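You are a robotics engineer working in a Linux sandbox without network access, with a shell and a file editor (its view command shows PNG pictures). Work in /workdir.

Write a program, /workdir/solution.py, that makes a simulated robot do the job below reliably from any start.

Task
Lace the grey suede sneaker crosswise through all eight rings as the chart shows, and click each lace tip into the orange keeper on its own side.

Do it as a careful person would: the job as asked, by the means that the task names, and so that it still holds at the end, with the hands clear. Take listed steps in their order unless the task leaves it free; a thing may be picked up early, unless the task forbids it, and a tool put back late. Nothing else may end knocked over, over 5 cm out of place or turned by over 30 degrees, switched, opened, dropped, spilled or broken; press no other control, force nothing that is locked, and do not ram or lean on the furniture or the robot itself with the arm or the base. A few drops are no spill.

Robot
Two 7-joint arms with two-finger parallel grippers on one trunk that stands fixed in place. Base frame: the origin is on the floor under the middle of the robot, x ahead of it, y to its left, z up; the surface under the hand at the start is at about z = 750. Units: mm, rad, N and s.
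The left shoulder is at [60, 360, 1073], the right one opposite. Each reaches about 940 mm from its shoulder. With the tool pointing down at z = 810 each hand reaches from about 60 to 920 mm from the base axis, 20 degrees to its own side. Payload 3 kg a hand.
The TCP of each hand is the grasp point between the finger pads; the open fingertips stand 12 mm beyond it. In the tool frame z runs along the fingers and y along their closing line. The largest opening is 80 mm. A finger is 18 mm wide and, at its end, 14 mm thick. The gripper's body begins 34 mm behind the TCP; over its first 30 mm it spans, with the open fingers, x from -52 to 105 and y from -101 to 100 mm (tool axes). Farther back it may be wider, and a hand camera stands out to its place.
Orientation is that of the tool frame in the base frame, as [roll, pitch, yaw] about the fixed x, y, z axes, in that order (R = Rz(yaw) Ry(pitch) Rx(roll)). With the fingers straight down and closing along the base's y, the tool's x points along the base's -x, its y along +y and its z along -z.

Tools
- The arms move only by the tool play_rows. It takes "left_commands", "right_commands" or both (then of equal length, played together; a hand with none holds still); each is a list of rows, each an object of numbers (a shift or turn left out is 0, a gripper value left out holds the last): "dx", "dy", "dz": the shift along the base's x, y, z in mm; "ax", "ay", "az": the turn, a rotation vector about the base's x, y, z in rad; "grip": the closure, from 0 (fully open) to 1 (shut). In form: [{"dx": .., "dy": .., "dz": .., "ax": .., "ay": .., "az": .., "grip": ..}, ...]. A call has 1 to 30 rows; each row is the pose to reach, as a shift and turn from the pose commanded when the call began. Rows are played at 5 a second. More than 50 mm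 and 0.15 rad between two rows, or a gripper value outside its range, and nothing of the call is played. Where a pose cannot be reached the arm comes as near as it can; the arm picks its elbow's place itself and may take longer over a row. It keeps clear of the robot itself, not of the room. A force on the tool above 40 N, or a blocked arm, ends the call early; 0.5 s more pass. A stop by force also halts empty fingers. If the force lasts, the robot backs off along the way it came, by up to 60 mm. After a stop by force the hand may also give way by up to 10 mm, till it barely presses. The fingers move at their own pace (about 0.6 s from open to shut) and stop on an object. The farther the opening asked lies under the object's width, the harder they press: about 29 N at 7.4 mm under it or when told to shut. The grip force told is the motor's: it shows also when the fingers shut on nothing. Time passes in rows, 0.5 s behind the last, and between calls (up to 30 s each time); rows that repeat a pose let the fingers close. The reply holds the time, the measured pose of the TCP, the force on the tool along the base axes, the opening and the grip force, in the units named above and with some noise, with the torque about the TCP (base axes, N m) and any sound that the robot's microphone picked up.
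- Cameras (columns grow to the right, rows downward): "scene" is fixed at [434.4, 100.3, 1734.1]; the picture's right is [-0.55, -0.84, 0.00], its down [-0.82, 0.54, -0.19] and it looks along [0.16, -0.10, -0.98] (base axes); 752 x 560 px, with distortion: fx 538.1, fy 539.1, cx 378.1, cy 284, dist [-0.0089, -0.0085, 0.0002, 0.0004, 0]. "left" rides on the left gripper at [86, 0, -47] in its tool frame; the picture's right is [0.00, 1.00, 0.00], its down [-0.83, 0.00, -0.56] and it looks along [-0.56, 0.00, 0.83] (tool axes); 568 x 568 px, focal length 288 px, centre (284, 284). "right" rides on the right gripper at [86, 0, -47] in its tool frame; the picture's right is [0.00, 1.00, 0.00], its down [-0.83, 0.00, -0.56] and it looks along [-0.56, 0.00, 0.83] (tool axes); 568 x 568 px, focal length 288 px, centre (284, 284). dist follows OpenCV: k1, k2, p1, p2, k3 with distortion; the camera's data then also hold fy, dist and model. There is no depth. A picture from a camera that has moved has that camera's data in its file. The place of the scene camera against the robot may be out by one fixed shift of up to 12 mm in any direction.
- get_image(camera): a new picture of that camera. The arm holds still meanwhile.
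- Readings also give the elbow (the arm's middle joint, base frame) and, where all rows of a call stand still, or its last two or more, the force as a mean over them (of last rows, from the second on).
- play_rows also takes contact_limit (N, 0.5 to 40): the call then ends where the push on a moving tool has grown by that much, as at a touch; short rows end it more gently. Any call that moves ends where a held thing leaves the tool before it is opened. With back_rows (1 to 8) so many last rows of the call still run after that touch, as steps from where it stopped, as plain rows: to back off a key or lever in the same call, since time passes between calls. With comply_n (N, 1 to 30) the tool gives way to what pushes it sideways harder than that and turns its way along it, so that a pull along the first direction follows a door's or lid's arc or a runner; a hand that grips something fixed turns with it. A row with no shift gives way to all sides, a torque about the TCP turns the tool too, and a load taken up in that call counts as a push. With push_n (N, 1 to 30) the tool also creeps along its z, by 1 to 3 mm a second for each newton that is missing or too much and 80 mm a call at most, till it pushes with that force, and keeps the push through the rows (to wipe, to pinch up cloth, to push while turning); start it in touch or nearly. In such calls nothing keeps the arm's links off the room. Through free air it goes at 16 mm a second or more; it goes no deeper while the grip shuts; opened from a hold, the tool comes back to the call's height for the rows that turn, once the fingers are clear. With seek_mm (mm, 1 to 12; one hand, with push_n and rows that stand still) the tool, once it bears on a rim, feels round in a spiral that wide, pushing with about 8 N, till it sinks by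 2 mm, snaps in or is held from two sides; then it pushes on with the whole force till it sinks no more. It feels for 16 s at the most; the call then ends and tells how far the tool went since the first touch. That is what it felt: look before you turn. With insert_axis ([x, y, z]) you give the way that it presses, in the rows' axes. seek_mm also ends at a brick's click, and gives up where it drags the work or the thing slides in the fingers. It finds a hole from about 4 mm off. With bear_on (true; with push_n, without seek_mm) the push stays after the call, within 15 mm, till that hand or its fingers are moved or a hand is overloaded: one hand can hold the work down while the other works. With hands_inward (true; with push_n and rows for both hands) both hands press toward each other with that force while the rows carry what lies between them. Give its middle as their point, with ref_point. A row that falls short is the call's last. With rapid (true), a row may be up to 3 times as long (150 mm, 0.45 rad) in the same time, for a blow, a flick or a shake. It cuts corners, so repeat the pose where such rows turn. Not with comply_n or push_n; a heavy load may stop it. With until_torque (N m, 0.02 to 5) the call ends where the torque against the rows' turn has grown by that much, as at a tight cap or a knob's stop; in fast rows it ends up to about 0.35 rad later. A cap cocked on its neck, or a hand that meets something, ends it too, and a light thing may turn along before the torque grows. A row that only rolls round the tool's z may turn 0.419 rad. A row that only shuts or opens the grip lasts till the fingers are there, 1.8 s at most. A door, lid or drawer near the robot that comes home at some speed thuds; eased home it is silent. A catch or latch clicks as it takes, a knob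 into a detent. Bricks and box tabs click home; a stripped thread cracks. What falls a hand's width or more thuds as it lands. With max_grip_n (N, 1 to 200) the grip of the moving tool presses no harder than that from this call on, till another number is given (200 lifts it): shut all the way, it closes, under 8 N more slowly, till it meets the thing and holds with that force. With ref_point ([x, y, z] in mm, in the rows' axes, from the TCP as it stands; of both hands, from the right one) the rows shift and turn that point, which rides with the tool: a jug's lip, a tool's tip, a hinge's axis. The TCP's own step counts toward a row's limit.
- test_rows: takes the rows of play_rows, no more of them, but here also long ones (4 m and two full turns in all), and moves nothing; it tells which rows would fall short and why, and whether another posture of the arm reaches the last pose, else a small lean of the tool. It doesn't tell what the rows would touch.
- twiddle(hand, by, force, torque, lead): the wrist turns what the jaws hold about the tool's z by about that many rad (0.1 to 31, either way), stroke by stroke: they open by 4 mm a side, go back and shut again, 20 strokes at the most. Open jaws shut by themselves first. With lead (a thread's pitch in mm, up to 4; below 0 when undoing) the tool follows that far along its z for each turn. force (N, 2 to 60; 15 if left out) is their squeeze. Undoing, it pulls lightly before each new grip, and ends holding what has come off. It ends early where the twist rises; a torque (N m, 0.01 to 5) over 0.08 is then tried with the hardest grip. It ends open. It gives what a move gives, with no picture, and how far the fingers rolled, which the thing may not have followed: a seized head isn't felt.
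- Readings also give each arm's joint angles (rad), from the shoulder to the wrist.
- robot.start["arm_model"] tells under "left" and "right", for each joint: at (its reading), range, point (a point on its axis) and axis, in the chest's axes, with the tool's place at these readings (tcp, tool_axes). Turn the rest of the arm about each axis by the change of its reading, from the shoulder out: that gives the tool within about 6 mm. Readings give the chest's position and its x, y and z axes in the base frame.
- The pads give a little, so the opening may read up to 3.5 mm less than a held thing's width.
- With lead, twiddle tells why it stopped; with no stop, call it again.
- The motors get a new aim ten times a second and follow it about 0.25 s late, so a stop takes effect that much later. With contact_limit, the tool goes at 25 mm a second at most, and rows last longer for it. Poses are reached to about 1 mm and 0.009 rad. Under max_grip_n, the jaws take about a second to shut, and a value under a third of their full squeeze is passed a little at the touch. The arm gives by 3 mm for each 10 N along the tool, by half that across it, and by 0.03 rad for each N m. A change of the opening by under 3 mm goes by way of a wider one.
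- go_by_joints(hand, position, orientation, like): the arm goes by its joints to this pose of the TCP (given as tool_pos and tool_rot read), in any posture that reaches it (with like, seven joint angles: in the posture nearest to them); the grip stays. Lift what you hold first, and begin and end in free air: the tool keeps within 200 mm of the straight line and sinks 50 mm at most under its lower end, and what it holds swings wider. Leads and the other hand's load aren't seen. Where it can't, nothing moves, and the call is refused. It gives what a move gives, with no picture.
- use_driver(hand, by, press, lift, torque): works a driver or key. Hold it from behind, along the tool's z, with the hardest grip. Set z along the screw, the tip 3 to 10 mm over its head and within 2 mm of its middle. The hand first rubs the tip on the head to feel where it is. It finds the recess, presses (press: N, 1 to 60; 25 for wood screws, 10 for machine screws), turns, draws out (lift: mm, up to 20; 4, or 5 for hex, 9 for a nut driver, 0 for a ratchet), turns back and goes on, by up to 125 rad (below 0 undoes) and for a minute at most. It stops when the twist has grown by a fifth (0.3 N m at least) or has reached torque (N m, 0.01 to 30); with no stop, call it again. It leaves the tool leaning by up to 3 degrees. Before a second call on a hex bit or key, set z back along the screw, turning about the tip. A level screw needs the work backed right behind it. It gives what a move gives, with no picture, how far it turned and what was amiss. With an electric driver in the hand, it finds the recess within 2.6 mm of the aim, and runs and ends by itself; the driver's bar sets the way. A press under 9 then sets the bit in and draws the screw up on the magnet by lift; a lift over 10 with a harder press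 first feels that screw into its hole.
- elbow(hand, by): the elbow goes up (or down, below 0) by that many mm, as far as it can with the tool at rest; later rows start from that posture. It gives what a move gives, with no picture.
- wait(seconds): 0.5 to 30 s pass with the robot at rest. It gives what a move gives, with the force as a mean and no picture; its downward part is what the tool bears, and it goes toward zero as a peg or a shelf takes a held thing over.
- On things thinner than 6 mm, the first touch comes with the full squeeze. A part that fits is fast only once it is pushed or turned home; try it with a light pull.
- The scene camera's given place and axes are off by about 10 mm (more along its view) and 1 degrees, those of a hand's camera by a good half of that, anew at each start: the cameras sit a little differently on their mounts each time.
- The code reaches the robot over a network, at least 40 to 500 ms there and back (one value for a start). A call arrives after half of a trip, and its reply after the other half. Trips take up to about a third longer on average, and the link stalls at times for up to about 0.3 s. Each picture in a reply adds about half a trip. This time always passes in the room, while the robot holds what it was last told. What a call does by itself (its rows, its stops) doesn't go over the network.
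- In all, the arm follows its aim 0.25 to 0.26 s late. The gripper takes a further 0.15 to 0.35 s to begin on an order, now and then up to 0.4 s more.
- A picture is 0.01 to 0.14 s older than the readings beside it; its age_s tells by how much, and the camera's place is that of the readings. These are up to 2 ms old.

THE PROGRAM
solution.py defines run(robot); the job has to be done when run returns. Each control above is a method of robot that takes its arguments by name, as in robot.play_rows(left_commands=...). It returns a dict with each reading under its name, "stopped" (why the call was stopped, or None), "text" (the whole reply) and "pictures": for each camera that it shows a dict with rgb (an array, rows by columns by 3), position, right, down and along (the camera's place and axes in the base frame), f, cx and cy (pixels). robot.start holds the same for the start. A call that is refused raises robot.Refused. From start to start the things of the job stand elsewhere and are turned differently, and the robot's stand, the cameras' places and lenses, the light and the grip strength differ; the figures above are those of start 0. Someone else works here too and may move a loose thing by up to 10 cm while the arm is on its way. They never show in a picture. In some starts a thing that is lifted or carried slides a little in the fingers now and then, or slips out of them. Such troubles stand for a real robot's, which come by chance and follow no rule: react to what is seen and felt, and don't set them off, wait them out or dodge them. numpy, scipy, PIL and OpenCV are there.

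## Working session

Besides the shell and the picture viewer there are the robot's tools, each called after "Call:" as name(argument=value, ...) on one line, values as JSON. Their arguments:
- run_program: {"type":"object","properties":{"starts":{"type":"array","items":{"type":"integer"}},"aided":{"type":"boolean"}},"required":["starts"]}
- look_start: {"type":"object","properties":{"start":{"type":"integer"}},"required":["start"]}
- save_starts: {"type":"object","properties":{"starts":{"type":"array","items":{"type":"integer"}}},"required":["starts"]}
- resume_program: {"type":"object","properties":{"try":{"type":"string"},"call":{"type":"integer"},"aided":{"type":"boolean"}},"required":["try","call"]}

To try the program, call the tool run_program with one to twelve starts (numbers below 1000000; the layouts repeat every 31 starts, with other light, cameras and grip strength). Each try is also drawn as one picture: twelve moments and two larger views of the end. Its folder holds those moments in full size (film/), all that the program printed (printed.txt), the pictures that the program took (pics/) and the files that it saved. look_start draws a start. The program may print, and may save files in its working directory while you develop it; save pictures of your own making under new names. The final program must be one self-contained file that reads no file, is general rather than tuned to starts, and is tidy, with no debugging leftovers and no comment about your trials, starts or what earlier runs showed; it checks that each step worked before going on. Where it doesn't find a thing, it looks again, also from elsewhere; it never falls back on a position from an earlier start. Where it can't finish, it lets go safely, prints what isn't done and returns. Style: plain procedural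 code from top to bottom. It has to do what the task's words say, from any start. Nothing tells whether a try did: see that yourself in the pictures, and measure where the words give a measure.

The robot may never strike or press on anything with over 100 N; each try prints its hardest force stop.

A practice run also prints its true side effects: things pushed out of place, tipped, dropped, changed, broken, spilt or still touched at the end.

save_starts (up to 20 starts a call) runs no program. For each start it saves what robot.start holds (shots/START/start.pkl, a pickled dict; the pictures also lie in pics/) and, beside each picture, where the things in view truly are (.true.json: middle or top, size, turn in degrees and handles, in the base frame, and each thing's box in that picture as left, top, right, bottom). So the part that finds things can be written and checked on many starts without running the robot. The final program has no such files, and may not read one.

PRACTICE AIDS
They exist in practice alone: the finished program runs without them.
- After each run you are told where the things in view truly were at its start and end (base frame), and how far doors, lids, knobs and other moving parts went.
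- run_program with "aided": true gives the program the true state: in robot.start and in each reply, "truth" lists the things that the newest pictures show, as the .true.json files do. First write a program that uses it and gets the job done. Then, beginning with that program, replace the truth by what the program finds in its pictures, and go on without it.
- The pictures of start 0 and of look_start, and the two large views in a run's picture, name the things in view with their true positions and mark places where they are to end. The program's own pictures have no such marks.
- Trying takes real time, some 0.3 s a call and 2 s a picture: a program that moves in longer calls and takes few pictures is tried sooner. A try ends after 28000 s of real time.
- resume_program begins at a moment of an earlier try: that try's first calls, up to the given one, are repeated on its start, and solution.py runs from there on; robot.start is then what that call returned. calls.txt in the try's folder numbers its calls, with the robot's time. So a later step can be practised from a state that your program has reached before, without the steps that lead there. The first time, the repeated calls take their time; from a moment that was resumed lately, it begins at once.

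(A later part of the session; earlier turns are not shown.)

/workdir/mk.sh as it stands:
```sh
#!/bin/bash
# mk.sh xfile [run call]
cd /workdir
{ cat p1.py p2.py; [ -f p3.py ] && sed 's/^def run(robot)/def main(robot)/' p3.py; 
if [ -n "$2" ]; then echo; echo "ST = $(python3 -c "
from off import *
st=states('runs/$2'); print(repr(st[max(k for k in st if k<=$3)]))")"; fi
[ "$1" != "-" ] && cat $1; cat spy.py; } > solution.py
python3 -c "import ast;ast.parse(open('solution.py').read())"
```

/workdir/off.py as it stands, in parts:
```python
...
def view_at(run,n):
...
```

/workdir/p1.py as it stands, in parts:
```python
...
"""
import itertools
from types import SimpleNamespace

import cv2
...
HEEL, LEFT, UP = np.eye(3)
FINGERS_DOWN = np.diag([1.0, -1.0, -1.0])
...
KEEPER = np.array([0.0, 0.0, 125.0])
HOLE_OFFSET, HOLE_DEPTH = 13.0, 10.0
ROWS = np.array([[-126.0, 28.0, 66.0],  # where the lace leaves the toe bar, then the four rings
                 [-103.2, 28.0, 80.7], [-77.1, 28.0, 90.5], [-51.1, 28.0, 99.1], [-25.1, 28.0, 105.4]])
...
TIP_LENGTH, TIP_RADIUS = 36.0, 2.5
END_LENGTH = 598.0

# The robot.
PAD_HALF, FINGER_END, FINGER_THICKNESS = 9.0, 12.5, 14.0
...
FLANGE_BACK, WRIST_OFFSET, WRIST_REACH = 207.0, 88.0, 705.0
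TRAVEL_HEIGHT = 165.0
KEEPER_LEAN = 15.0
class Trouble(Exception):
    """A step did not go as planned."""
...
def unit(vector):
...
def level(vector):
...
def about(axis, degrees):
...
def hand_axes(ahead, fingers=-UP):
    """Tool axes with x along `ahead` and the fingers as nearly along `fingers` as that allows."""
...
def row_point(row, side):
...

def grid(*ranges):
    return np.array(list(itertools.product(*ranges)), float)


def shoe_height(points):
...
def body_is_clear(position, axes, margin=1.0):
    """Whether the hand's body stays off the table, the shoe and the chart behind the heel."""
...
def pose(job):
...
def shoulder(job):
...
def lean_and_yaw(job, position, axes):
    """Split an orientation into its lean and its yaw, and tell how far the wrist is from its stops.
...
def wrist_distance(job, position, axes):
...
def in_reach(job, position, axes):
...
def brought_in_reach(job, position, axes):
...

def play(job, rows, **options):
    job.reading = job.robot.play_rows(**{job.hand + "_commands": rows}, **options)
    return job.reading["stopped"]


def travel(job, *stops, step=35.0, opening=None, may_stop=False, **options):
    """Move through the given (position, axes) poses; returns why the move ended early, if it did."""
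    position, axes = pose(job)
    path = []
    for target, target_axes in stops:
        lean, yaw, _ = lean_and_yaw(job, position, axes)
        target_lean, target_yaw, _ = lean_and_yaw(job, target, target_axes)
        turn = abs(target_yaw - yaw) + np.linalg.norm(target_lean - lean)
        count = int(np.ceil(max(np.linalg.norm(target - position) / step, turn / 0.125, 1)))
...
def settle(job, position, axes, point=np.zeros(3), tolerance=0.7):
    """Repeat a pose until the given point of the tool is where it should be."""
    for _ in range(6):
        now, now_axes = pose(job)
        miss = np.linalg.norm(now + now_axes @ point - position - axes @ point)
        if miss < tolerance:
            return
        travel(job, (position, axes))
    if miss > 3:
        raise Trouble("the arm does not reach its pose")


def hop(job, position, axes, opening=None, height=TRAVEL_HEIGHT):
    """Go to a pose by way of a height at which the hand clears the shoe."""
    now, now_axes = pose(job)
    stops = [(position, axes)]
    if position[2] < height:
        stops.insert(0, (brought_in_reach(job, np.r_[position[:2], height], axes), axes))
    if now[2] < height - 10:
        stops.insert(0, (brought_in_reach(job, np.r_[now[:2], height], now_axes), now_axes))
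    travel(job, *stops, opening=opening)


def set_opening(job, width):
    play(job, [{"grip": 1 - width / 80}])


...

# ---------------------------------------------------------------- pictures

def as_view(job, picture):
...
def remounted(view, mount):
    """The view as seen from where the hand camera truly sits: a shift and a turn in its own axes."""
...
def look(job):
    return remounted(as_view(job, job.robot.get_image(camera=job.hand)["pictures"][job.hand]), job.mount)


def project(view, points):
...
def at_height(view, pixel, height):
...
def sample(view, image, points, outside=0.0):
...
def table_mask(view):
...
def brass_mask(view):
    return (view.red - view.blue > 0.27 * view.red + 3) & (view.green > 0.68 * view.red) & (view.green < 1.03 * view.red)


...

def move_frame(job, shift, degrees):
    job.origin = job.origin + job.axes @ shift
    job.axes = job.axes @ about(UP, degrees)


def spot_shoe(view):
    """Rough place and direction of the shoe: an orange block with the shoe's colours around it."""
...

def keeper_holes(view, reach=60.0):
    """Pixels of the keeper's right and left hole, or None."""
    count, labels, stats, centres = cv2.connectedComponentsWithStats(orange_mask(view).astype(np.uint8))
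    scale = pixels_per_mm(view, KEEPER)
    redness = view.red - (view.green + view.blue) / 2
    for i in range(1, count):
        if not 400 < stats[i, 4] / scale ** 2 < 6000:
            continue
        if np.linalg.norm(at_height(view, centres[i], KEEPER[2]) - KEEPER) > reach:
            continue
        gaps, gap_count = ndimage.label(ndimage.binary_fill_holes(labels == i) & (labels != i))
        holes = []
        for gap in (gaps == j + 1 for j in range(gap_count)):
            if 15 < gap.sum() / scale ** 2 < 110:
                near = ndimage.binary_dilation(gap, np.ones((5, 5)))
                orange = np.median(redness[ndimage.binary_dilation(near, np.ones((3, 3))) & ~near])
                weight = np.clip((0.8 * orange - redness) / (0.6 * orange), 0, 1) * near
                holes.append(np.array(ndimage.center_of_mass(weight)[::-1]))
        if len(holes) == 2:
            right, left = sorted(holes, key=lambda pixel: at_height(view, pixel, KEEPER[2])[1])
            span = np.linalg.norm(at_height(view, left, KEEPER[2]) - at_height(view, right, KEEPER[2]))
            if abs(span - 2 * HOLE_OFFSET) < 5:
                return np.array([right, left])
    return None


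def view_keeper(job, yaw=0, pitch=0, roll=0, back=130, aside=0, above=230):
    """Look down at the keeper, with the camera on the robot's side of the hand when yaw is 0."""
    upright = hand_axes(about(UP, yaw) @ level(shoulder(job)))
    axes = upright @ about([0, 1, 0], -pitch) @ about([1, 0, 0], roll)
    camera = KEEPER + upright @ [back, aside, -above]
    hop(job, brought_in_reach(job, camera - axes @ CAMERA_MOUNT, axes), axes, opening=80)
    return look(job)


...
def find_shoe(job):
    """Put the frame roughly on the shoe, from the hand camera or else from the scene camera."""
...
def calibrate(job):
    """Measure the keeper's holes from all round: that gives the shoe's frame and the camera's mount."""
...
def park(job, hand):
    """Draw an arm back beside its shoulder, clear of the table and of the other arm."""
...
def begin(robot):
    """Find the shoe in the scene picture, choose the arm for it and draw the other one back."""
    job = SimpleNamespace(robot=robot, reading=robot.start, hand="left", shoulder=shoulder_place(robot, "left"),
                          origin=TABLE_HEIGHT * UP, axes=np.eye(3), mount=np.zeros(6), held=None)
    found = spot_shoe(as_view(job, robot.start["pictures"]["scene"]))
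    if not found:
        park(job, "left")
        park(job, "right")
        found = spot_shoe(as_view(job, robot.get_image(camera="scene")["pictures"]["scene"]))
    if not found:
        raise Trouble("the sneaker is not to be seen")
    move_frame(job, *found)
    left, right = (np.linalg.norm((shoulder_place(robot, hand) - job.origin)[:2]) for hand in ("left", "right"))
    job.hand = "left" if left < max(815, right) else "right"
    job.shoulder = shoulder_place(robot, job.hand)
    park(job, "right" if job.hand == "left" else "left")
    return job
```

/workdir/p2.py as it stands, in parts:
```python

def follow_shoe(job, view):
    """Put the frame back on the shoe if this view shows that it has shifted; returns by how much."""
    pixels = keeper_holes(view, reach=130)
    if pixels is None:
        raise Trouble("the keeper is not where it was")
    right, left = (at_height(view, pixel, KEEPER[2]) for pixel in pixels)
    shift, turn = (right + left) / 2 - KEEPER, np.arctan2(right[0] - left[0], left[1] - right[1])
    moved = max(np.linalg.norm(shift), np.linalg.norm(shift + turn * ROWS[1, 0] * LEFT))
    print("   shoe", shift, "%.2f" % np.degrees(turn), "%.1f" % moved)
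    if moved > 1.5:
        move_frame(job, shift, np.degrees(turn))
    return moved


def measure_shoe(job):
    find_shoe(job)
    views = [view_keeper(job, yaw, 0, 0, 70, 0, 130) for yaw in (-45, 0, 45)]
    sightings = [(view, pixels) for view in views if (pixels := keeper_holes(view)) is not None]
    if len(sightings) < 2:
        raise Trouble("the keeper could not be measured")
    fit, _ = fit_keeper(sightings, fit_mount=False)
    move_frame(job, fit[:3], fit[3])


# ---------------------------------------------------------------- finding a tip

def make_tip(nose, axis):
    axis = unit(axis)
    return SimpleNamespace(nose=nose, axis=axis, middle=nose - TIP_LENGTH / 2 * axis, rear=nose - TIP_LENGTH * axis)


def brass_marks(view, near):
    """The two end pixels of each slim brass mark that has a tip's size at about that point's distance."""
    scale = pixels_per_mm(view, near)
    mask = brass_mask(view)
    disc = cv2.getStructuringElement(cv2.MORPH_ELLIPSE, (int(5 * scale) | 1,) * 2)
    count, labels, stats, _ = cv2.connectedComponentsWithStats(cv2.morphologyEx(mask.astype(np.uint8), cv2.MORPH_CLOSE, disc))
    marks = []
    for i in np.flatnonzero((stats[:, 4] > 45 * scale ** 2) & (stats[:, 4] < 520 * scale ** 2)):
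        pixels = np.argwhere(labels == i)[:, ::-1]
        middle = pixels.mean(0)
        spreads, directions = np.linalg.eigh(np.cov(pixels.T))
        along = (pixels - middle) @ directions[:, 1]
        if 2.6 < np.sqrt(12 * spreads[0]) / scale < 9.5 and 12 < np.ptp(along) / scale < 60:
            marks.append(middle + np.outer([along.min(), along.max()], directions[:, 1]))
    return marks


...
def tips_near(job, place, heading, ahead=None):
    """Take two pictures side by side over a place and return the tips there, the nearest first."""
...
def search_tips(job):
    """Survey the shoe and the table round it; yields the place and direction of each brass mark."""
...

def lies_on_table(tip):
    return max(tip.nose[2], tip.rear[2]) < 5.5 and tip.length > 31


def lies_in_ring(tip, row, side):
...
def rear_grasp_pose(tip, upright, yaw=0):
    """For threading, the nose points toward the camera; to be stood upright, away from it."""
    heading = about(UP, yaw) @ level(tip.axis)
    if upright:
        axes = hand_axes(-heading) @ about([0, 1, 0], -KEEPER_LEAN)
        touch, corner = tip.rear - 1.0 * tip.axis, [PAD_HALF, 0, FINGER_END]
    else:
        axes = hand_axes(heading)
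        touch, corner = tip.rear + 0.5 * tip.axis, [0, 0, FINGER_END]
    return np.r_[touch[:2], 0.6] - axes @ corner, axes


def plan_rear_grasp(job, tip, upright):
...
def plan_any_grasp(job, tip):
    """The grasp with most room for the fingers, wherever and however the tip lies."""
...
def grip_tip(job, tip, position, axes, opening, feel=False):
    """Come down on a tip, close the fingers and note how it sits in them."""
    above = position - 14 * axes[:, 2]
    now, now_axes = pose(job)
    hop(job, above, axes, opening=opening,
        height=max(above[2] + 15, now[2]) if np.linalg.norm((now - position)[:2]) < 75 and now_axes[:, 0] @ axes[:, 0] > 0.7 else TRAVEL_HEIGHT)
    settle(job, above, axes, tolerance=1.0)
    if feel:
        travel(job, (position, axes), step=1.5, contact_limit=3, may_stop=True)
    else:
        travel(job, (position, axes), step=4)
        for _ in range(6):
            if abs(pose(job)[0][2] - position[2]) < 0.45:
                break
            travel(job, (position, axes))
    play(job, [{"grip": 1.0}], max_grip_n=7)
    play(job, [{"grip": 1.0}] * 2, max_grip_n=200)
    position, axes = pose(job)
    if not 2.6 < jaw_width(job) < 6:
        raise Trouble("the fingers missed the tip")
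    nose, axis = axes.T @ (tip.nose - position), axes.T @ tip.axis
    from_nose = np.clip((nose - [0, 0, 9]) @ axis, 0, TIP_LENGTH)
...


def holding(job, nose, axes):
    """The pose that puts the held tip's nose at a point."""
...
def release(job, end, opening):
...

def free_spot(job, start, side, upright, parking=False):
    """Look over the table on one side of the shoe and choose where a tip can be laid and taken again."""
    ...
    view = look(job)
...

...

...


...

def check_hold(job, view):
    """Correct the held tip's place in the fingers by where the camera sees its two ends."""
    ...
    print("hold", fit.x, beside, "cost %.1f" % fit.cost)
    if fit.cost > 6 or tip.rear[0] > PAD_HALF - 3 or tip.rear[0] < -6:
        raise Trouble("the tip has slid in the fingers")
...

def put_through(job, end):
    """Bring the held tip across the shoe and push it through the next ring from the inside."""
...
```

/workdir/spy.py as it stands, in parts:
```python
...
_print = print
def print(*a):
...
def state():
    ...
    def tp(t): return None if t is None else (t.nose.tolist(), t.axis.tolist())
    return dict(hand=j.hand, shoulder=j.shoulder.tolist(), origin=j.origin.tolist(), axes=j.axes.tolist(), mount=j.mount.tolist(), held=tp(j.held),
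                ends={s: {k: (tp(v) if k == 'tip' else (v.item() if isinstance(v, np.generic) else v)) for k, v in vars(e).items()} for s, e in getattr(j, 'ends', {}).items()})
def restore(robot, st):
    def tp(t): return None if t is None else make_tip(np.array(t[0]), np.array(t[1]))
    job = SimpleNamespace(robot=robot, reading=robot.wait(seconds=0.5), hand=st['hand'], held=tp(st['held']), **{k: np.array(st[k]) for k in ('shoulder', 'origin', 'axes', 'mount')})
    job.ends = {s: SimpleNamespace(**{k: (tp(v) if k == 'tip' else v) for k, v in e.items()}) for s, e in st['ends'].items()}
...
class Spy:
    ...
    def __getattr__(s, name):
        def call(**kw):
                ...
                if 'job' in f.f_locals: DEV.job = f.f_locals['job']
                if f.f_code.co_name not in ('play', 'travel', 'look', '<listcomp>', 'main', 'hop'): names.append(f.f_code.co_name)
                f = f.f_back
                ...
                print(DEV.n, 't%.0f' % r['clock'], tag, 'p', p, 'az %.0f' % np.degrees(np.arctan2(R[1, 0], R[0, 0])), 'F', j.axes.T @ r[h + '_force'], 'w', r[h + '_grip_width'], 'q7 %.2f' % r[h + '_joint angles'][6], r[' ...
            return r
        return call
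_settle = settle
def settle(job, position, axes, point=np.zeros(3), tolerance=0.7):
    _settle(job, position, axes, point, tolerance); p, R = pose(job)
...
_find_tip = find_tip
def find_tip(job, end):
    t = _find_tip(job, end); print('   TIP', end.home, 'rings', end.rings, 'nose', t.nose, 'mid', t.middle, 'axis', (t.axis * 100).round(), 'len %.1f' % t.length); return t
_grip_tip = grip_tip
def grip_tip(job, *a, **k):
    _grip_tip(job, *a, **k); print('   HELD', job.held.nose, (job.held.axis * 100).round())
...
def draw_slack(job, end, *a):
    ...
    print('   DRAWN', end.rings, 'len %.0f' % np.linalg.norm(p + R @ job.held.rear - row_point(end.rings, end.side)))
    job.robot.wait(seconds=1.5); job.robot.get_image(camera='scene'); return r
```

```bash
cd /workdir; mkdir -p old; cp p1.py old/p1_a.py; cp p2.py old/p2_a.py; python3 - <<'E'
s=open('p1.py').read()
s=s.replace("import itertools\n","import itertools\nimport re\n")
s=s.replace("(view.green < 1.03 * view.red)","(view.green < 1.2 * view.red)")
s=s.replace("END_LENGTH = 598.0\n","END_LENGTH, ROW_LENGTH = 598.0, 68.0\n")
s=s.replace('''def play(job, rows, **options):
    job.reading = job.robot.play_rows(**{job.hand + "_commands": rows}, **options)
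    return job.reading["stopped"]
''','''def listen(job, reading):
    job.heard += " ".join(re.findall(r"^heard:(.*)", reading["text"], re.MULTILINE))
    return reading


def play(job, rows, **options):
    job.reading = listen(job, job.robot.play_rows(**{job.hand + "_commands": rows}, **options))
    return job.reading["stopped"]


def jaw_width(job):
    return job.reading[job.hand + "_grip_width"]


def has_tip(job):
    return 2.6 < jaw_width(job) < 6


def set_opening(job, width):
    play(job, [{"grip": 1 - width / 80}])
''')
a=s.index("def set_opening(job, width):",s.index("def hop")); b=s.index("# ---------------------------------------------------------------- pictures")
s=s[:a]+s[b:]
a=s.index("def travel("); b=s.index("def settle(")
s=s[:a]+'''def plan_path(job, stops, step):
    position, axes = pose(job)
    path = []
    for target, target_axes in stops:
        lean, yaw, _ = lean_and_yaw(job, position, axes)
        target_lean, target_yaw, _ = lean_and_yaw(job, target, target_axes)
        turn = abs(target_yaw - yaw) + np.linalg.norm(target_lean - lean)
        count = int(np.ceil(max(np.linalg.norm(target - position) / step, turn / 0.125, 1)))
        for t in np.arange(1, count + 1) / count:
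            tilted = Rotation.from_rotvec(lean + t * (target_lean - lean)).as_matrix()
            turned = about(UP, np.degrees(yaw + t * (target_yaw - yaw)))
            path.append((position + t * (target - position), tilted @ turned @ FINGERS_DOWN))
        position, axes = target, target_axes
    return path + path[-1:]


def travel(job, *stops, step=35.0, opening=None, may_stop=False, **options):
    """Move through the given (position, axes) poses; returns whether a touch ended the move early."""
    path = plan_path(job, stops, step)
    while path:
        position, axes = pose(job)
        rows, reached, last = [], [0], np.zeros(6)
        while reached[-1] < len(path) and len(rows) < 30:
            target, target_axes = path[reached[-1]]
            row = np.r_[job.axes @ (target - position), job.axes @ Rotation.from_matrix(target_axes @ axes.T).as_rotvec()]
            if rows and np.linalg.norm(row[3:]) > 2.6:
                break
            parts = np.ceil(max(np.linalg.norm((row - last)[:3]) / 48, np.linalg.norm((row - last)[3:]) / 0.145, 1))
            last = last + (row - last) / parts
            rows.append(dict(zip(("dx", "dy", "dz", "ax", "ay", "az"), map(float, last))))
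            reached.append(reached[-1] + int(parts == 1))
        if opening is not None:
            rows[0]["grip"], opening = 1 - opening / 80, None
        stopped = play(job, rows, **options) or ""
        if job.held is not None and not has_tip(job):
            raise Trouble("the tip slipped out of the fingers")
        if "left the tool" in stopped:
            played = re.search(r"row (\\d+)", stopped)
            path = path[reached[min(int(played.group(1)), len(rows)) if played else 1]:]
        elif stopped and may_stop:
            return True
        elif stopped:
            raise Trouble(f"the arm was stopped: {stopped}")
        elif np.linalg.norm(pose(job)[0] - position - job.axes.T @ last[:3]) > 25:
            raise Trouble("a pose was out of reach")
        else:
            path = path[reached[-1]:]
    return False


'''+s[b:]
s=s.replace("    for _ in range(6):\n        now, now_axes = pose(job)\n        miss","    for _ in range(4):\n        now, now_axes = pose(job)\n        miss").replace("tolerance=0.7):","tolerance=0.9):")
s=s.replace('''opening=None, height=TRAVEL_HEIGHT):
    """Go to a pose by way of a height at which the hand clears the shoe."""
''','''opening=None, height=None):
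    """Go to a pose by way of a height at which the hand clears the shoe."""
    height = height or job.travel_height
''')
s=s.replace('''    return remounted(as_view(job, job.robot.get_image(camera=job.hand)["pictures"][job.hand]), job.mount)''','''    return remounted(as_view(job, listen(job, job.robot.get_image(camera=job.hand))["pictures"][job.hand]), job.mount)''')
s=s.replace('''def move_frame(job, shift, degrees):
    job.origin = job.origin + job.axes @ shift
    job.axes = job.axes @ about(UP, degrees)
''','''def move_frame(job, shift, degrees):
    turn = about(UP, degrees)
    job.origin, job.axes = job.origin + job.axes @ shift, job.axes @ turn
    for end in job.ends.values():
        end.tip = make_tip(turn.T @ (end.tip.nose - shift), turn.T @ end.tip.axis)
''')
a=s.index("def keeper_holes"); b=s.index("def view_keeper")
old=s[a:b]
new=old.replace('''def keeper_holes(view, reach=60.0):
    """Pixels of the keeper's right and left hole, or None."""''','''def keeper_holes(view, wanted=2):
    """Pixels of the keeper's open holes, from right to left, or None."""''').replace("> reach:","> 130:")
new=new[:new.index("        if len(holes) == 2:")]+'''        holes.sort(key=lambda pixel: at_height(view, pixel, KEEPER[2])[1])
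        if len(holes) == wanted:
            span = np.linalg.norm(at_height(view, holes[-1], KEEPER[2]) - at_height(view, holes[0], KEEPER[2]))
            if abs(span - 2 * HOLE_OFFSET * (wanted - 1)) < 5:
                return np.array(holes)
    return None


'''
s=s[:a]+new+s[b:]
s=s.replace("mount=np.zeros(6), held=None)","mount=np.zeros(6), held=None, ends={},\n                          heard=\"\", travel_height=TRAVEL_HEIGHT)")
s=s.replace('''def grid(*ranges):''','''def hole_point(side):
    return KEEPER + side * HOLE_OFFSET * LEFT


def make_tip(nose, axis):
    axis = unit(axis)
    return SimpleNamespace(nose=nose, axis=axis, middle=nose - TIP_LENGTH / 2 * axis, rear=nose - TIP_LENGTH * axis)


def grid(*ranges):''')
open('p1.py','w').write(s)

o=open('p2.py').read()
def piece(a,b): return o[o.index(a):o.index(b)]
s='''

def follow_shoe(job, view):
    """Put the frame back on the shoe if this view shows that it has shifted; returns by how much."""
    open_sides = [side for side in (-1, 1) if not job.ends[side].clicked]
    pixels = keeper_holes(view, len(open_sides))
    if pixels is None:
        return np.inf
    holes = np.array([at_height(view, pixel, KEEPER[2]) for pixel in pixels])
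    shift = np.mean(holes - [hole_point(side) for side in open_sides], axis=0)
    turn = np.arctan2(holes[0, 0] - holes[-1, 0], holes[-1, 1] - holes[0, 1])
    moved = max(np.linalg.norm(shift), np.linalg.norm(shift + turn * ROWS[1, 0] * LEFT))
    print("   shoe", shift, "%.2f" % np.degrees(turn), "%.1f" % moved)
    if moved > 1.0:
        move_frame(job, shift, np.degrees(turn))
    return moved


def measure_shoe(job):
    """Look at the keeper from several sides until the frame is seen to sit on the shoe."""
    for attempt, yaw in enumerate((0, 35, -35, 0, 35, -35, 0, 35)):
        if attempt in (3, 6):
            find_shoe(job)
        if follow_shoe(job, view_keeper(job, yaw, 0, 0, 60, 0, 140)) < 4:
            return
    raise Trouble("the keeper could not be measured")


# ---------------------------------------------------------------- finding a tip

'''+piece("def brass_marks","def find_tip")+'''def own_tip(job, end, tips):
    """Of the tips seen, the one that belongs to this end of the lace."""
    def distance(tip, other):
        return np.linalg.norm(tip.middle - other.middle)

    other = job.ends[-end.home]
    nearest = min(tips, key=lambda tip: distance(tip, other.tip), default=None)
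    if nearest and distance(nearest, other.tip) < min(70, distance(nearest, end.tip)):
        other.tip = nearest
        tips = [tip for tip in tips if distance(tip, nearest) > 6]
    around = grid(range(-30, 31, 10), range(-30, 31, 10), (0,))
    tips = [tip for tip in tips if tip.middle[2] < shoe_height(tip.middle + around).max() + 30
            and np.linalg.norm(tip.rear - row_point(end.rings, end.side)) < free_length(end) + ROW_LENGTH]
    return min(tips, key=lambda tip: distance(tip, end.tip), default=None)


def find_tip(job, end):
    """Look for this end's tip where it was left, and everywhere else if it is not there."""
    tip = own_tip(job, end, tips_near(job, end.tip.middle, end.tip.axis))
    if tip and np.linalg.norm(tip.middle - end.tip.middle) > 30:
        tip = own_tip(job, end, tips_near(job, tip.middle, tip.axis)) or tip
    if not tip:
        measure_shoe(job)
        for found in search_tips(job):
            for place, direction in sorted(found, key=lambda mark: np.linalg.norm(mark[0] - end.tip.middle))[:4]:
                outward = direction * np.sign(direction[1] * place[1] + 1e-9)
                tip = tip or own_tip(job, end, tips_near(job, place, np.zeros(3), outward))
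            if tip:
                break
    if not tip:
        raise Trouble("a lace tip is not to be seen")
    end.tip = tip
    return tip


'''+piece("def lies_on_table","def grip_tip").replace("tip.rear + 0.5 * tip.axis, [0, 0, FINGER_END]","tip.rear + 3.0 * tip.axis, [0, 0, FINGER_END]")+'''def grip_tip(job, tip, position, axes, opening, short=1.5):
    """Come down on a tip, close the fingers and note how it sits in them.

    A touch may stop the fingers `short` of the planned place and no more.
    """
    above = position - 14 * axes[:, 2]
    now, now_axes = pose(job)
    near = np.linalg.norm((now - position)[:2]) < 75 and now_axes[:, 0] @ axes[:, 0] > 0.7
    hop(job, above, axes, opening=opening, height=max(above[2] + 15, now[2]) if near else None)
    settle(job, above, axes, tolerance=1.2)
    for _ in range(4):
        touched = travel(job, (position, axes), step=2, contact_limit=3.5, may_stop=True)
        if touched or -0.8 < pose(job)[0][2] - position[2] < 0.6:
            break
    if pose(job)[0][2] > position[2] + short:
        raise Trouble("something is in the way of the fingers")
    play(job, [{"grip": 1.0}], max_grip_n=7)
    play(job, [{"grip": 1.0}] * 2, max_grip_n=200)
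    position, axes = pose(job)
    if not has_tip(job):
        raise Trouble("the fingers missed the tip")
'''+piece("    nose, axis = axes.T @ (tip.nose - position)","def free_spot")+'''def free_spot(job, ring, distance, upright=False, backward=False):
    """Look over the table beside a ring and choose where a tip can be laid and taken again."""
    side = np.sign(ring[1])
    axes = hand_axes(about(UP, -20 * side * (job.hand == "right")) @ (side * LEFT))
    place = np.array([-75.0, side * (70 + 0.6 * distance), 200 + 0.25 * distance])
    hop(job, brought_in_reach(job, place, axes), axes)
    view = look(job)
    along, across = np.arange(-340, 161, 2), side * np.arange(0, 421, 2)
    free = sample(view, table_mask(view), grid(along, across, (2,))).reshape(len(along), len(across)) > 0.5
    room = 2 * ndimage.distance_transform_edt(np.pad(free, 1))[1:-1, 1:-1]

    def lack_of_room(point, needed):
        return max(needed - room[int((point[0] + 340) / 2), int(abs(point[1]) / 2)], 0) ** 2 / 10

    choices = []
    for away, bearing, bend in grid(range(90, int(max(distance, 200)) + 1, 10), range(-54, 31, 6), range(-30, 31, 15)):
        rear = ring * [1, 1, 0] + away * about(UP, -side * bearing) @ (side * LEFT) + TIP_RADIUS * UP
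        heading = about(UP, -side * (bearing + bend)) @ (side * LEFT)
        tip = make_tip(rear + TIP_LENGTH * heading, heading)
        cost = lack_of_room(tip.rear, 34) + lack_of_room(tip.nose, 24)
        choices.append((cost + (abs(away - distance) / 30) ** 1.5 + abs(bearing) / 25 + (bend / 20) ** 2, tip))
    for _, tip in sorted(choices, key=lambda choice: choice[0]):
        axes = hand_axes(-tip.axis if backward else tip.axis)
        poses = [(tip.nose + 10 * UP, axes), (tip.rear + 10 * UP, axes), rear_grasp_pose(tip, upright)]
        if all(in_reach(job, p + 10 * level(p - shoulder(job)), a) and body_is_clear(p, a, margin=12) for p, a in poses):
            return tip
    raise Trouble("there is no free place on the table")


def lay_down(job, end, spot, run_in=0.0):
    """Carry the held tip to a spot on the table, trailing the lace straight behind it, and let go."""
    axes = hand_axes(spot.axis * np.sign(job.held.axis[0] + 0.05))
    position, _ = holding(job, spot.nose, axes)
    position[2] = max(FINGER_END, job.held.nose[2] + TIP_RADIUS, job.held.rear[2] + TIP_RADIUS) + 1.0
    run_in = np.clip(abs(position[1]) - 125, 0, run_in) + 6
    low = position + 12 * UP - run_in * spot.axis
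    over = np.r_[(low - 15 * spot.axis)[:2], min(pose(job)[0][2] - 10, job.travel_height)]
    travel(job, (brought_in_reach(job, over, axes), axes), (low, axes), (position + 8 * UP - 3 * spot.axis, axes), step=12)
    travel(job, (position, axes), step=3, contact_limit=4, may_stop=True)
    release(job, end, 14)
    travel(job, (position + 30 * UP, axes), step=15)


def shift_tip(job, end, upright):
    """Take a tip from wherever it lies to a free spot on its side of the shoe."""
    position, axes, opening = plan_any_grasp(job, end.tip)
    spot = free_spot(job, row_point(end.rings, end.side), 170, upright, backward=axes[:, 0] @ end.tip.axis < 0)
    grip_tip(job, end.tip, position, axes, opening, short=6)
    travel(job, (brought_in_reach(job, np.r_[position[:2], job.travel_height + 10], axes), axes), step=5, contact_limit=5)
    lay_down(job, end, spot, run_in=70)


# ---------------------------------------------------------------- lacing

def free_length(end):
    return END_LENGTH - ROW_LENGTH * end.rings


def count_ring(end, change):
    end.rings, end.side, end.entered = end.rings + change, -end.side, False


def draw_out(job, end, upright):
    """Take the nose that sticks out of a ring, draw the tip through its middle and lay it on the table."""
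    tip, side = end.tip, -end.side
    ring = row_point(end.rings + 1, side)
    spot = free_spot(job, ring, 105, upright)
    axes = hand_axes(level(tip.axis) + np.clip(tip.axis[2], -0.3, 0.1) * UP, 0.25 * HEEL - UP)
    out = (tip.nose[1] - ring[1]) / tip.axis[1]
    from_nose = min(5.0, out - PAD_HALF - 3.5 - 24 * abs(axes[1, 1]))
    grip_tip(job, tip, tip.nose - from_nose * tip.axis - 7 * axes[:, 2], axes, 13, short=4.5)
    way = unit(side * LEFT + 0.22 * HEEL + 0.08 * UP)
    axes = hand_axes(way, 0.25 * HEEL - UP) @ hand_axes(job.held.axis, UP).T
    out += 2
    for aside, above in ((0.8, 0.5), (3, 2), (-2, 2), (1, -2.5), (0.8, 0.5)):
        centre = ring + aside * HEEL + above * UP
        travel(job, holding(job, centre + (out + 2) * way, axes), step=3)
        if not travel(job, holding(job, centre + (TIP_LENGTH + 28) * way, axes), step=2.5, contact_limit=2.8, may_stop=True):
            break
        out = TIP_LENGTH - 6
    count_ring(end, 1)
    lay_down(job, end, spot)


def draw_slack(job, end):
    """Lift the held tip until the lace is snug; if it comes out too long, it has missed its last ring."""
    ring = row_point(end.rings, end.side)
    position, axes = pose(job)
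    foot = np.array([np.clip(position[0], -90, -40), end.side * 120.0, 0.0])

    def lifted(length, axes):
        return foot + UP * (ring[2] + np.sqrt(length ** 2 - np.sum((foot - ring)[:2] ** 2))) - axes @ job.held.rear, axes

    for lean in range(0, 75, 5):
        top_axes = about(np.cross(level(foot - shoulder(job)), UP), lean) @ axes
        if wrist_distance(job, *lifted(free_length(end) + 30, top_axes)) < WRIST_REACH - 10:
            break
    stops = [(brought_in_reach(job, np.r_[position[:2], 140.0], axes), axes)]
    for _ in range(3):
        if not travel(job, *stops, lifted(free_length(end) - 30, top_axes), step=5, contact_limit=3.5, may_stop=True):
            if not travel(job, lifted(free_length(end) + 30, top_axes), step=2, contact_limit=2.8, may_stop=True):
                count_ring(end, -1)
            return
        position, axes = pose(job)
        if position[2] > lifted(free_length(end) - 50, top_axes)[0][2]:
            return
        stops = [(np.r_[position[:2], max(position[2] - 50, 140)], axes)]
    if position[2] < 250:
        raise Trouble("the lace is caught")


'''+piece("def check_hold","def put_through").replace("tip.rear[0] > PAD_HALF - 3 or tip.rear[0] < -6","not 26 < tip.nose[0] < 40")+'''def survey_shoe(job, place, axes):
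    """With a tip in hand, look down at the keeper until the frame is seen to sit on the shoe."""
    for nudge in (0, 0, 25, -15):
        travel(job, (brought_in_reach(job, place + nudge * HEEL, axes), axes), step=15)
        if follow_shoe(job, look(job)) < 5:
            return
    raise Trouble("the keeper is not where it was")


def put_through(job, end):
    """Bring the held tip across the shoe and leave it balanced in the next ring, pushed in from the inside."""
    row, side = end.rings + 1, -end.side
    ring = row_point(row, side)
    gap = (ROWS[row - 1, 0] + ring[0]) / 2
    fingers = (0.45 if row == 4 else 0.3) * HEEL - UP
    straight = hand_axes(side * LEFT + 0.05 * HEEL, fingers)
    aimed = hand_axes(side * LEFT + 0.18 * HEEL, fingers)
    across = hand_axes(straight[:, 0])
    over = np.array([gap + 1, ring[1] - side * 3.5, ring[2] + 18])
    centre = ring - (1.0 if row == 4 else 0.0) * HEEL
    travel(job, (brought_in_reach(job, np.array([gap - 10, -side * 150, 215.0]), across), across), step=20)
    for _ in range(3):
        survey_shoe(job, np.array([max(gap, -85), -side * 60, 205.0]), across)
        travel(job, holding(job, over - 60 * straight[:, 0] + 12 * UP, straight), holding(job, over, straight), step=12)
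        check_hold(job, look(job))
        axis = aimed @ job.held.axis
        before = holding(job, centre - 3.8 * axis, aimed)
        travel(job, holding(job, over, straight), step=4)
        if not travel(job, holding(job, over - 17 * UP, straight), before, step=3, contact_limit=6, may_stop=True):
            settle(job, *before, point=job.held.nose)
            out = min(17.5, job.held.nose[0] - PAD_HALF - 3.5)
            travel(job, holding(job, centre + out * axis, aimed), step=2.5, contact_limit=4, may_stop=True)
            position, axes = pose(job)
            if (position + axes @ job.held.nose - centre) @ axis > 13:
                release(job, end, 9)
                end.entered = True
                return travel(job, (position - 28 * axes[:, 2], axes), step=7)
            travel(job, before, step=4)
        position, axes = pose(job)
        travel(job, (position - 30 * axes[:, 2], axes), step=6)
    raise Trouble("the tip does not go through the ring")


# ---------------------------------------------------------------- the keeper

def keeper_axes(job, side):
    """The hand lying on its side with the tip upright, reaching in from that side if the wrist allows it."""
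    way = -1 if job.hand == "right" else -side
    for turn in (62, 55, 48, 42):
        axes = hand_axes(UP, about(UP, way * turn) @ level(-shoulder(job))) @ about([0, 1, 0], -KEEPER_LEAN)
        if wrist_distance(job, KEEPER + 20 * UP, axes) < WRIST_REACH - 10:
            break
    return axes


def click_in(job, end):
    """Stand the held tip upright and press it into the hole on its side until it clicks."""
    hole, axes = hole_point(end.home), keeper_axes(job, end.home)
    ahead = level(axes[:, 2])
    downward = hand_axes(about(UP, -25 * end.home * (job.hand == "left")) @ ahead)
    travel(job, (brought_in_reach(job, np.array([-45, end.home * 120, 250.0]), downward), downward), step=20)
    survey_shoe(job, np.array([-20, 0, 235.0]) - 50 * downward[:, 0] + 15 * end.home * LEFT, downward)
    travel(job, holding(job, hole + 75 * UP - 30 * ahead, axes), holding(job, hole + 25 * UP, axes), step=12)
    sideways = np.cross(UP, ahead)
    job.heard = ""
    for offset in (0 * ahead, 2.5 * ahead, -2.5 * ahead, 2.5 * sideways, -2.5 * sideways):
        above = holding(job, hole + offset + 5 * UP, axes)
        travel(job, above, step=5)
        settle(job, *above, point=job.held.nose)
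        for depth in (HOLE_DEPTH - 3, HOLE_DEPTH + 0.5, HOLE_DEPTH + 2, HOLE_DEPTH + 3.5, HOLE_DEPTH + 5, HOLE_DEPTH + 7):
            touched = travel(job, holding(job, hole + offset - depth * UP, axes), step=1.2, contact_limit=9, may_stop=True)
            end.clicked = bool(re.search("snap|click", job.heard))
            if end.clicked or touched and depth < HOLE_DEPTH:
                break
        if end.clicked:
            job.heard, job.travel_height = "", TRAVEL_HEIGHT + 65
            release(job, end, 11)
            position, axes = pose(job)
            back = position - 45 * axes[:, 2]
            return travel(job, (back, axes), (back - 30 * ahead + 100 * UP, axes), step=8)
    position, axes = pose(job)
    travel(job, (position + 25 * UP, axes), step=4)
    raise Trouble("the tip does not click into the keeper")


def stands_in_keeper(view, side):
    """Whether brass rises from that hole, to the height of a tip that is pushed home and no higher."""
    top = TIP_LENGTH - HOLE_DEPTH
    sideways = level(np.cross(UP, hole_point(side) - view.position))
    heights = np.arange(4.0, top + 11)
    points = np.array([[hole_point(side) + height * UP + aside * sideways for aside in range(-4, 5)] for height in heights])
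    brass = (sample(view, brass_mask(view), points) > 0.5).sum(1) >= 2
    return brass[heights < top - 4].mean() > 0.6 and brass[heights > top + 6].mean() < 0.3


def check_keeper(job):
    """Look at the keeper from several sides, and take back the click of a tip that is not in it."""
    unseen = [side for side, end in job.ends.items() if end.clicked]
    for yaw in (0, 40, -40, 75, -75):
        if unseen:
            view = view_keeper(job, yaw, 0, 0, 140, 0, 150)
            unseen = [side for side in unseen if not stands_in_keeper(view, side)]
            print("   unseen", unseen)
    for side in unseen:
        job.ends[side].clicked = False
'''
open('p2.py','w').write(s)
open('p3.py','w').write('''

# ---------------------------------------------------------------- the job

def next_step(job, end):
    """Look at this end's tip and do the next thing that its place calls for."""
    tip = find_tip(job, end)
    last = job.ends[-end.home].laced
    if end.entered and lies_in_ring(tip, end.rings + 1, -end.side):
        return draw_out(job, end, upright=last and end.rings == 3)
    if end.entered and -end.side * tip.rear[1] > ROWS[0, 1]:
        count_ring(end, 1)
    end.entered = False
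    upright = last and end.rings == 4
    grasp = plan_rear_grasp(job, tip, upright)
    if grasp is None:
        return shift_tip(job, end, upright)
    if end.rings == 4 and not upright:
        parking = free_spot(job, row_point(4, end.side), free_length(end) - 50, upright=True)
    grip_tip(job, tip, *grasp)
    if end.rings == 0 or end.laced:
        position, axes = pose(job)
        travel(job, (brought_in_reach(job, np.r_[position[:2] - 50 * level(position)[:2] * end.laced, 150.0], axes), axes), step=12)
    else:
        draw_slack(job, end)
    end.laced = end.rings == 4
    if end.laced and upright:
        click_in(job, end)
    elif end.laced:
        lay_down(job, end, parking, run_in=60)
    elif upright:
        raise Trouble("the lace has missed its last ring")
    else:
        put_through(job, end)


def let_go(job, end):
    """After a mishap: lay down a tip that is still held, or note where it has fallen, and rise clear."""
    job.reading = listen(job, job.robot.wait(seconds=1))
    if job.held is not None and has_tip(job):
        try:
            spot = free_spot(job, row_point(end.rings, end.side), 190, backward=job.held.axis[0] < 0)
            lay_down(job, end, spot, run_in=70)
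        except (Trouble, job.robot.Refused) as trouble:
            print(f"The tip could not be laid down: {trouble}.")
    if job.held is not None:
        release(job, end, 14)
        if not end.entered:
            below = np.r_[end.tip.middle[:2], shoe_height(end.tip.middle) + TIP_RADIUS]
            end.tip = make_tip(below + TIP_LENGTH / 2 * level(end.tip.axis), level(end.tip.axis))
    set_opening(job, 14)
    position, axes = pose(job)
    travel(job, (brought_in_reach(job, position - 30 * axes[:, 2], axes), axes), step=8, may_stop=True)


def unfinished_end(job):
    """The left end is laced first; then the right end is laced and clicked in, and the left one last."""
    left, right = job.ends[1], job.ends[-1]
    return left if not left.laced else right if not right.clicked else left if not left.clicked else None


def lace_shoe(job):
    job.ends = job.ends or {side: SimpleNamespace(home=side, side=side, rings=0, entered=False, laced=False, clicked=False,
                                      tip=make_tip(np.array([-158.0, side * 135, TIP_RADIUS]), -HEEL)) for side in (1, -1)}
    mishaps = 0
    for _ in range(70):
        end = unfinished_end(job)
        if end is None or mishaps > MISHAPS:
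            break
        try:
            next_step(job, end)
            if unfinished_end(job) is None:
                check_keeper(job)
        except (Trouble, job.robot.Refused) as trouble:
            print(f"Trying again: {trouble}.")
            mishaps += 1
            try:
                let_go(job, end)
                measure_shoe(job)
            except (Trouble, job.robot.Refused) as trouble:
                print(f"While recovering: {trouble}.")


MISHAPS = 4
def run(robot):
    job = begin(robot)
    calibrate(job)
    lace_shoe(job)
    park(job, job.hand)
    _print([(e.rings, e.clicked) for e in job.ends.values()])
''')
s=open('spy.py').read()
s=s.replace("    job.robot.wait(seconds=1.5); job.robot.get_image(camera='scene'); return r","    return r")
s=s.replace("held=tp(st['held']), **","held=tp(st['held']), heard='', travel_height=st.get('travel_height', 165.), **").replace("held=tp(j.held),","held=tp(j.held), travel_height=j.travel_height,")
s=s.replace("'main', 'hop'","'main', 'hop', 'next_step', 'lace_shoe'")
open('spy.py','w').write(s)
s=open('off.py').read()
s=s.replace("held=tp(st['held']),","held=tp(st['held']),travel_height=165.,")
open('off.py','w').write(s)
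E
./mk.sh -; python3 -m pyflakes solution.py 2>/dev/null | head; python3 - <<'E'
from off import *
for s in (7,21,25):
    run=f'runs/011_start{s}'
    ns=[int(l.split()[0]) for l in open(f'{run}/log.txt') if ' PIC ' in l[:10]][-2:]
    for n in ns:
        v=view_at(run,n); print(s,n,stands_in_keeper(v,-1),stands_in_keeper(v,1),[at_height(v,p,125) for p in (keeper_holes(v,1) if keeper_holes(v,1) is not None else [])])
E
```

```text
7 68 False False [array([  0.4,  13.1, 125. ])]
7 70 False False [array([  0.3,  13.2, 125. ])]
21 68 False False [array([ -0.1,  11.8, 125. ])]
21 70 False False [array([ -0.,  12., 125.])]
25 76 False False [array([ -0.4,  12.5, 125. ])]
25 78 False False [array([ -0.1,  12.5, 125. ])]
```

```bash
cd /workdir; python3 - <<'E'
from off import *
ims=[]
for s in (7,21,25):
    run=f'runs/011_start{s}'
    ns=[int(l.split()[0]) for l in open(f'{run}/log.txt') if ' PIC ' in l[:10]][-1:]
    for n in ns:
        v=view_at(run,n); c=project(v,hole_point(-1)+13*UP).round().astype(int)
        im=v.rgb[:,:,::-1].copy(); m=brass_mask(v)
        for h in (0,26,36): cv2.circle(im,tuple(project(v,hole_point(-1)+h*UP).round().astype(int).tolist()),0,(255,0,0))
        sl=np.s_[c[1]-40:c[1]+40,c[0]-30:c[0]+30]
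        ims+= [cv2.resize(x[sl],None,fx=5,fy=5,interpolation=cv2.INTER_NEAREST) for x in (im,np.dstack([m*255]*3).astype(np.uint8))]
        print(np.array([[sample(v,ch,(hole_point(-1)+h*UP)[None])[0] for ch in (v.red,v.green,v.blue)] for h in (5,10,15,20,24,30)]).round().tolist())
cv2.imwrite('/tmp/m.png',np.hstack(ims))
E
```

```text
[[138.0, 51.0, 9.0], [123.0, 50.0, 11.0], [131.0, 56.0, 16.0], [113.0, 56.0, 17.0], [178.0, 155.0, 117.0], [206.0, 205.0, 206.0]]
[[125.0, 50.0, 9.0], [108.0, 51.0, 17.0], [111.0, 55.0, 18.0], [123.0, 99.0, 53.0], [180.0, 183.0, 175.0], [214.0, 220.0, 219.0]]
[[107.0, 40.0, 6.0], [91.0, 37.0, 8.0], [96.0, 41.0, 9.0], [80.0, 41.0, 10.0], [111.0, 101.0, 84.0], [146.0, 145.0, 136.0]]
```

View /tmp/m.png

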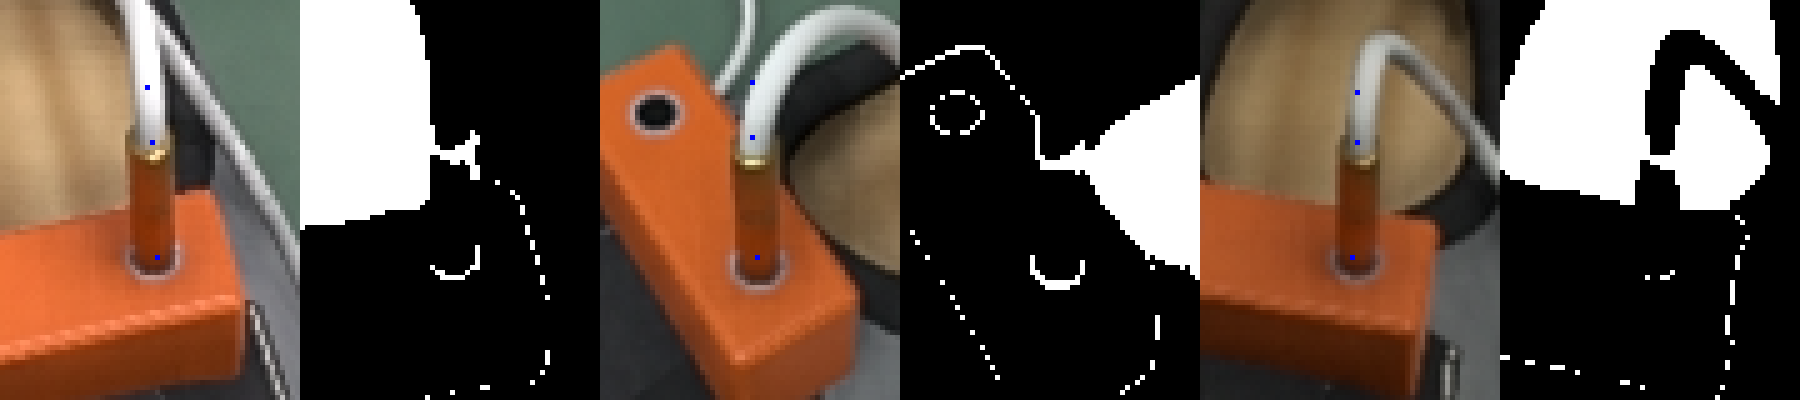

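```bash
cd /workdir; python3 - <<'E'
s=open('p2.py').read()
a=s.index("def stands_in_keeper"); b=s.index("def check_keeper")
s=s[:a]+'''def stands_in_keeper(view, side):
    """Whether metal rises from that hole and turns into white lace at the height of a tip pushed home."""
    top = TIP_LENGTH - HOLE_DEPTH
    sideways = level(np.cross(UP, hole_point(side) - view.position))
    heights = np.arange(0.0, top + 5)
    points = np.array([[hole_point(side) + height * UP + aside * sideways for aside in range(-3, 4)] for height in heights])
    red, blue = sample(view, view.red, points), sample(view, view.blue, points)
    metal = ((blue < 0.6 * red) & (red > 25)).sum(1) >= 3
    lace = ((blue > 0.75 * red) & (blue > 0.75 * np.median(red[heights < 5]))).sum(1) >= 2
    return metal[heights < top - 9].mean() > 0.75 and lace[heights > top].mean() > 0.7


'''+s[b:]
open('p2.py','w').write(s)
s=open('p1.py').read()
s=s.replace("            if 15 < gap.sum() / scale ** 2 < 110:","            if 15 < gap.sum() / scale ** 2 < 110 and view.red[gap].min() < 0.4 * np.median(view.red[labels == i]):")
open('p1.py','w').write(s)
E
python3 - <<'E'
from off import *
for s in (7,21,25):
    run=f'runs/011_start{s}'
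    ns=[int(l.split()[0]) for l in open(f'{run}/log.txt') if ' PIC ' in l[:10]]
    print(s,[(bool(stands_in_keeper(v,-1)),bool(stands_in_keeper(v,1)),keeper_holes(v,1) is not None) for v in (view_at(run,n) for n in ns[-2:])], [keeper_holes(view_at(run,n)) is not None for n in ns[:8]])
E
./mk.sh -
```

```text
7 [(True, False, True), (True, False, True)] [True, True, True, True, True, True, True, True]
21 [(True, False, True), (True, False, True)] [True, True, True, True, True, True, True, False]
25 [(True, False, True), (True, False, True)] [True, True, True, True, True, True, True, True]
```

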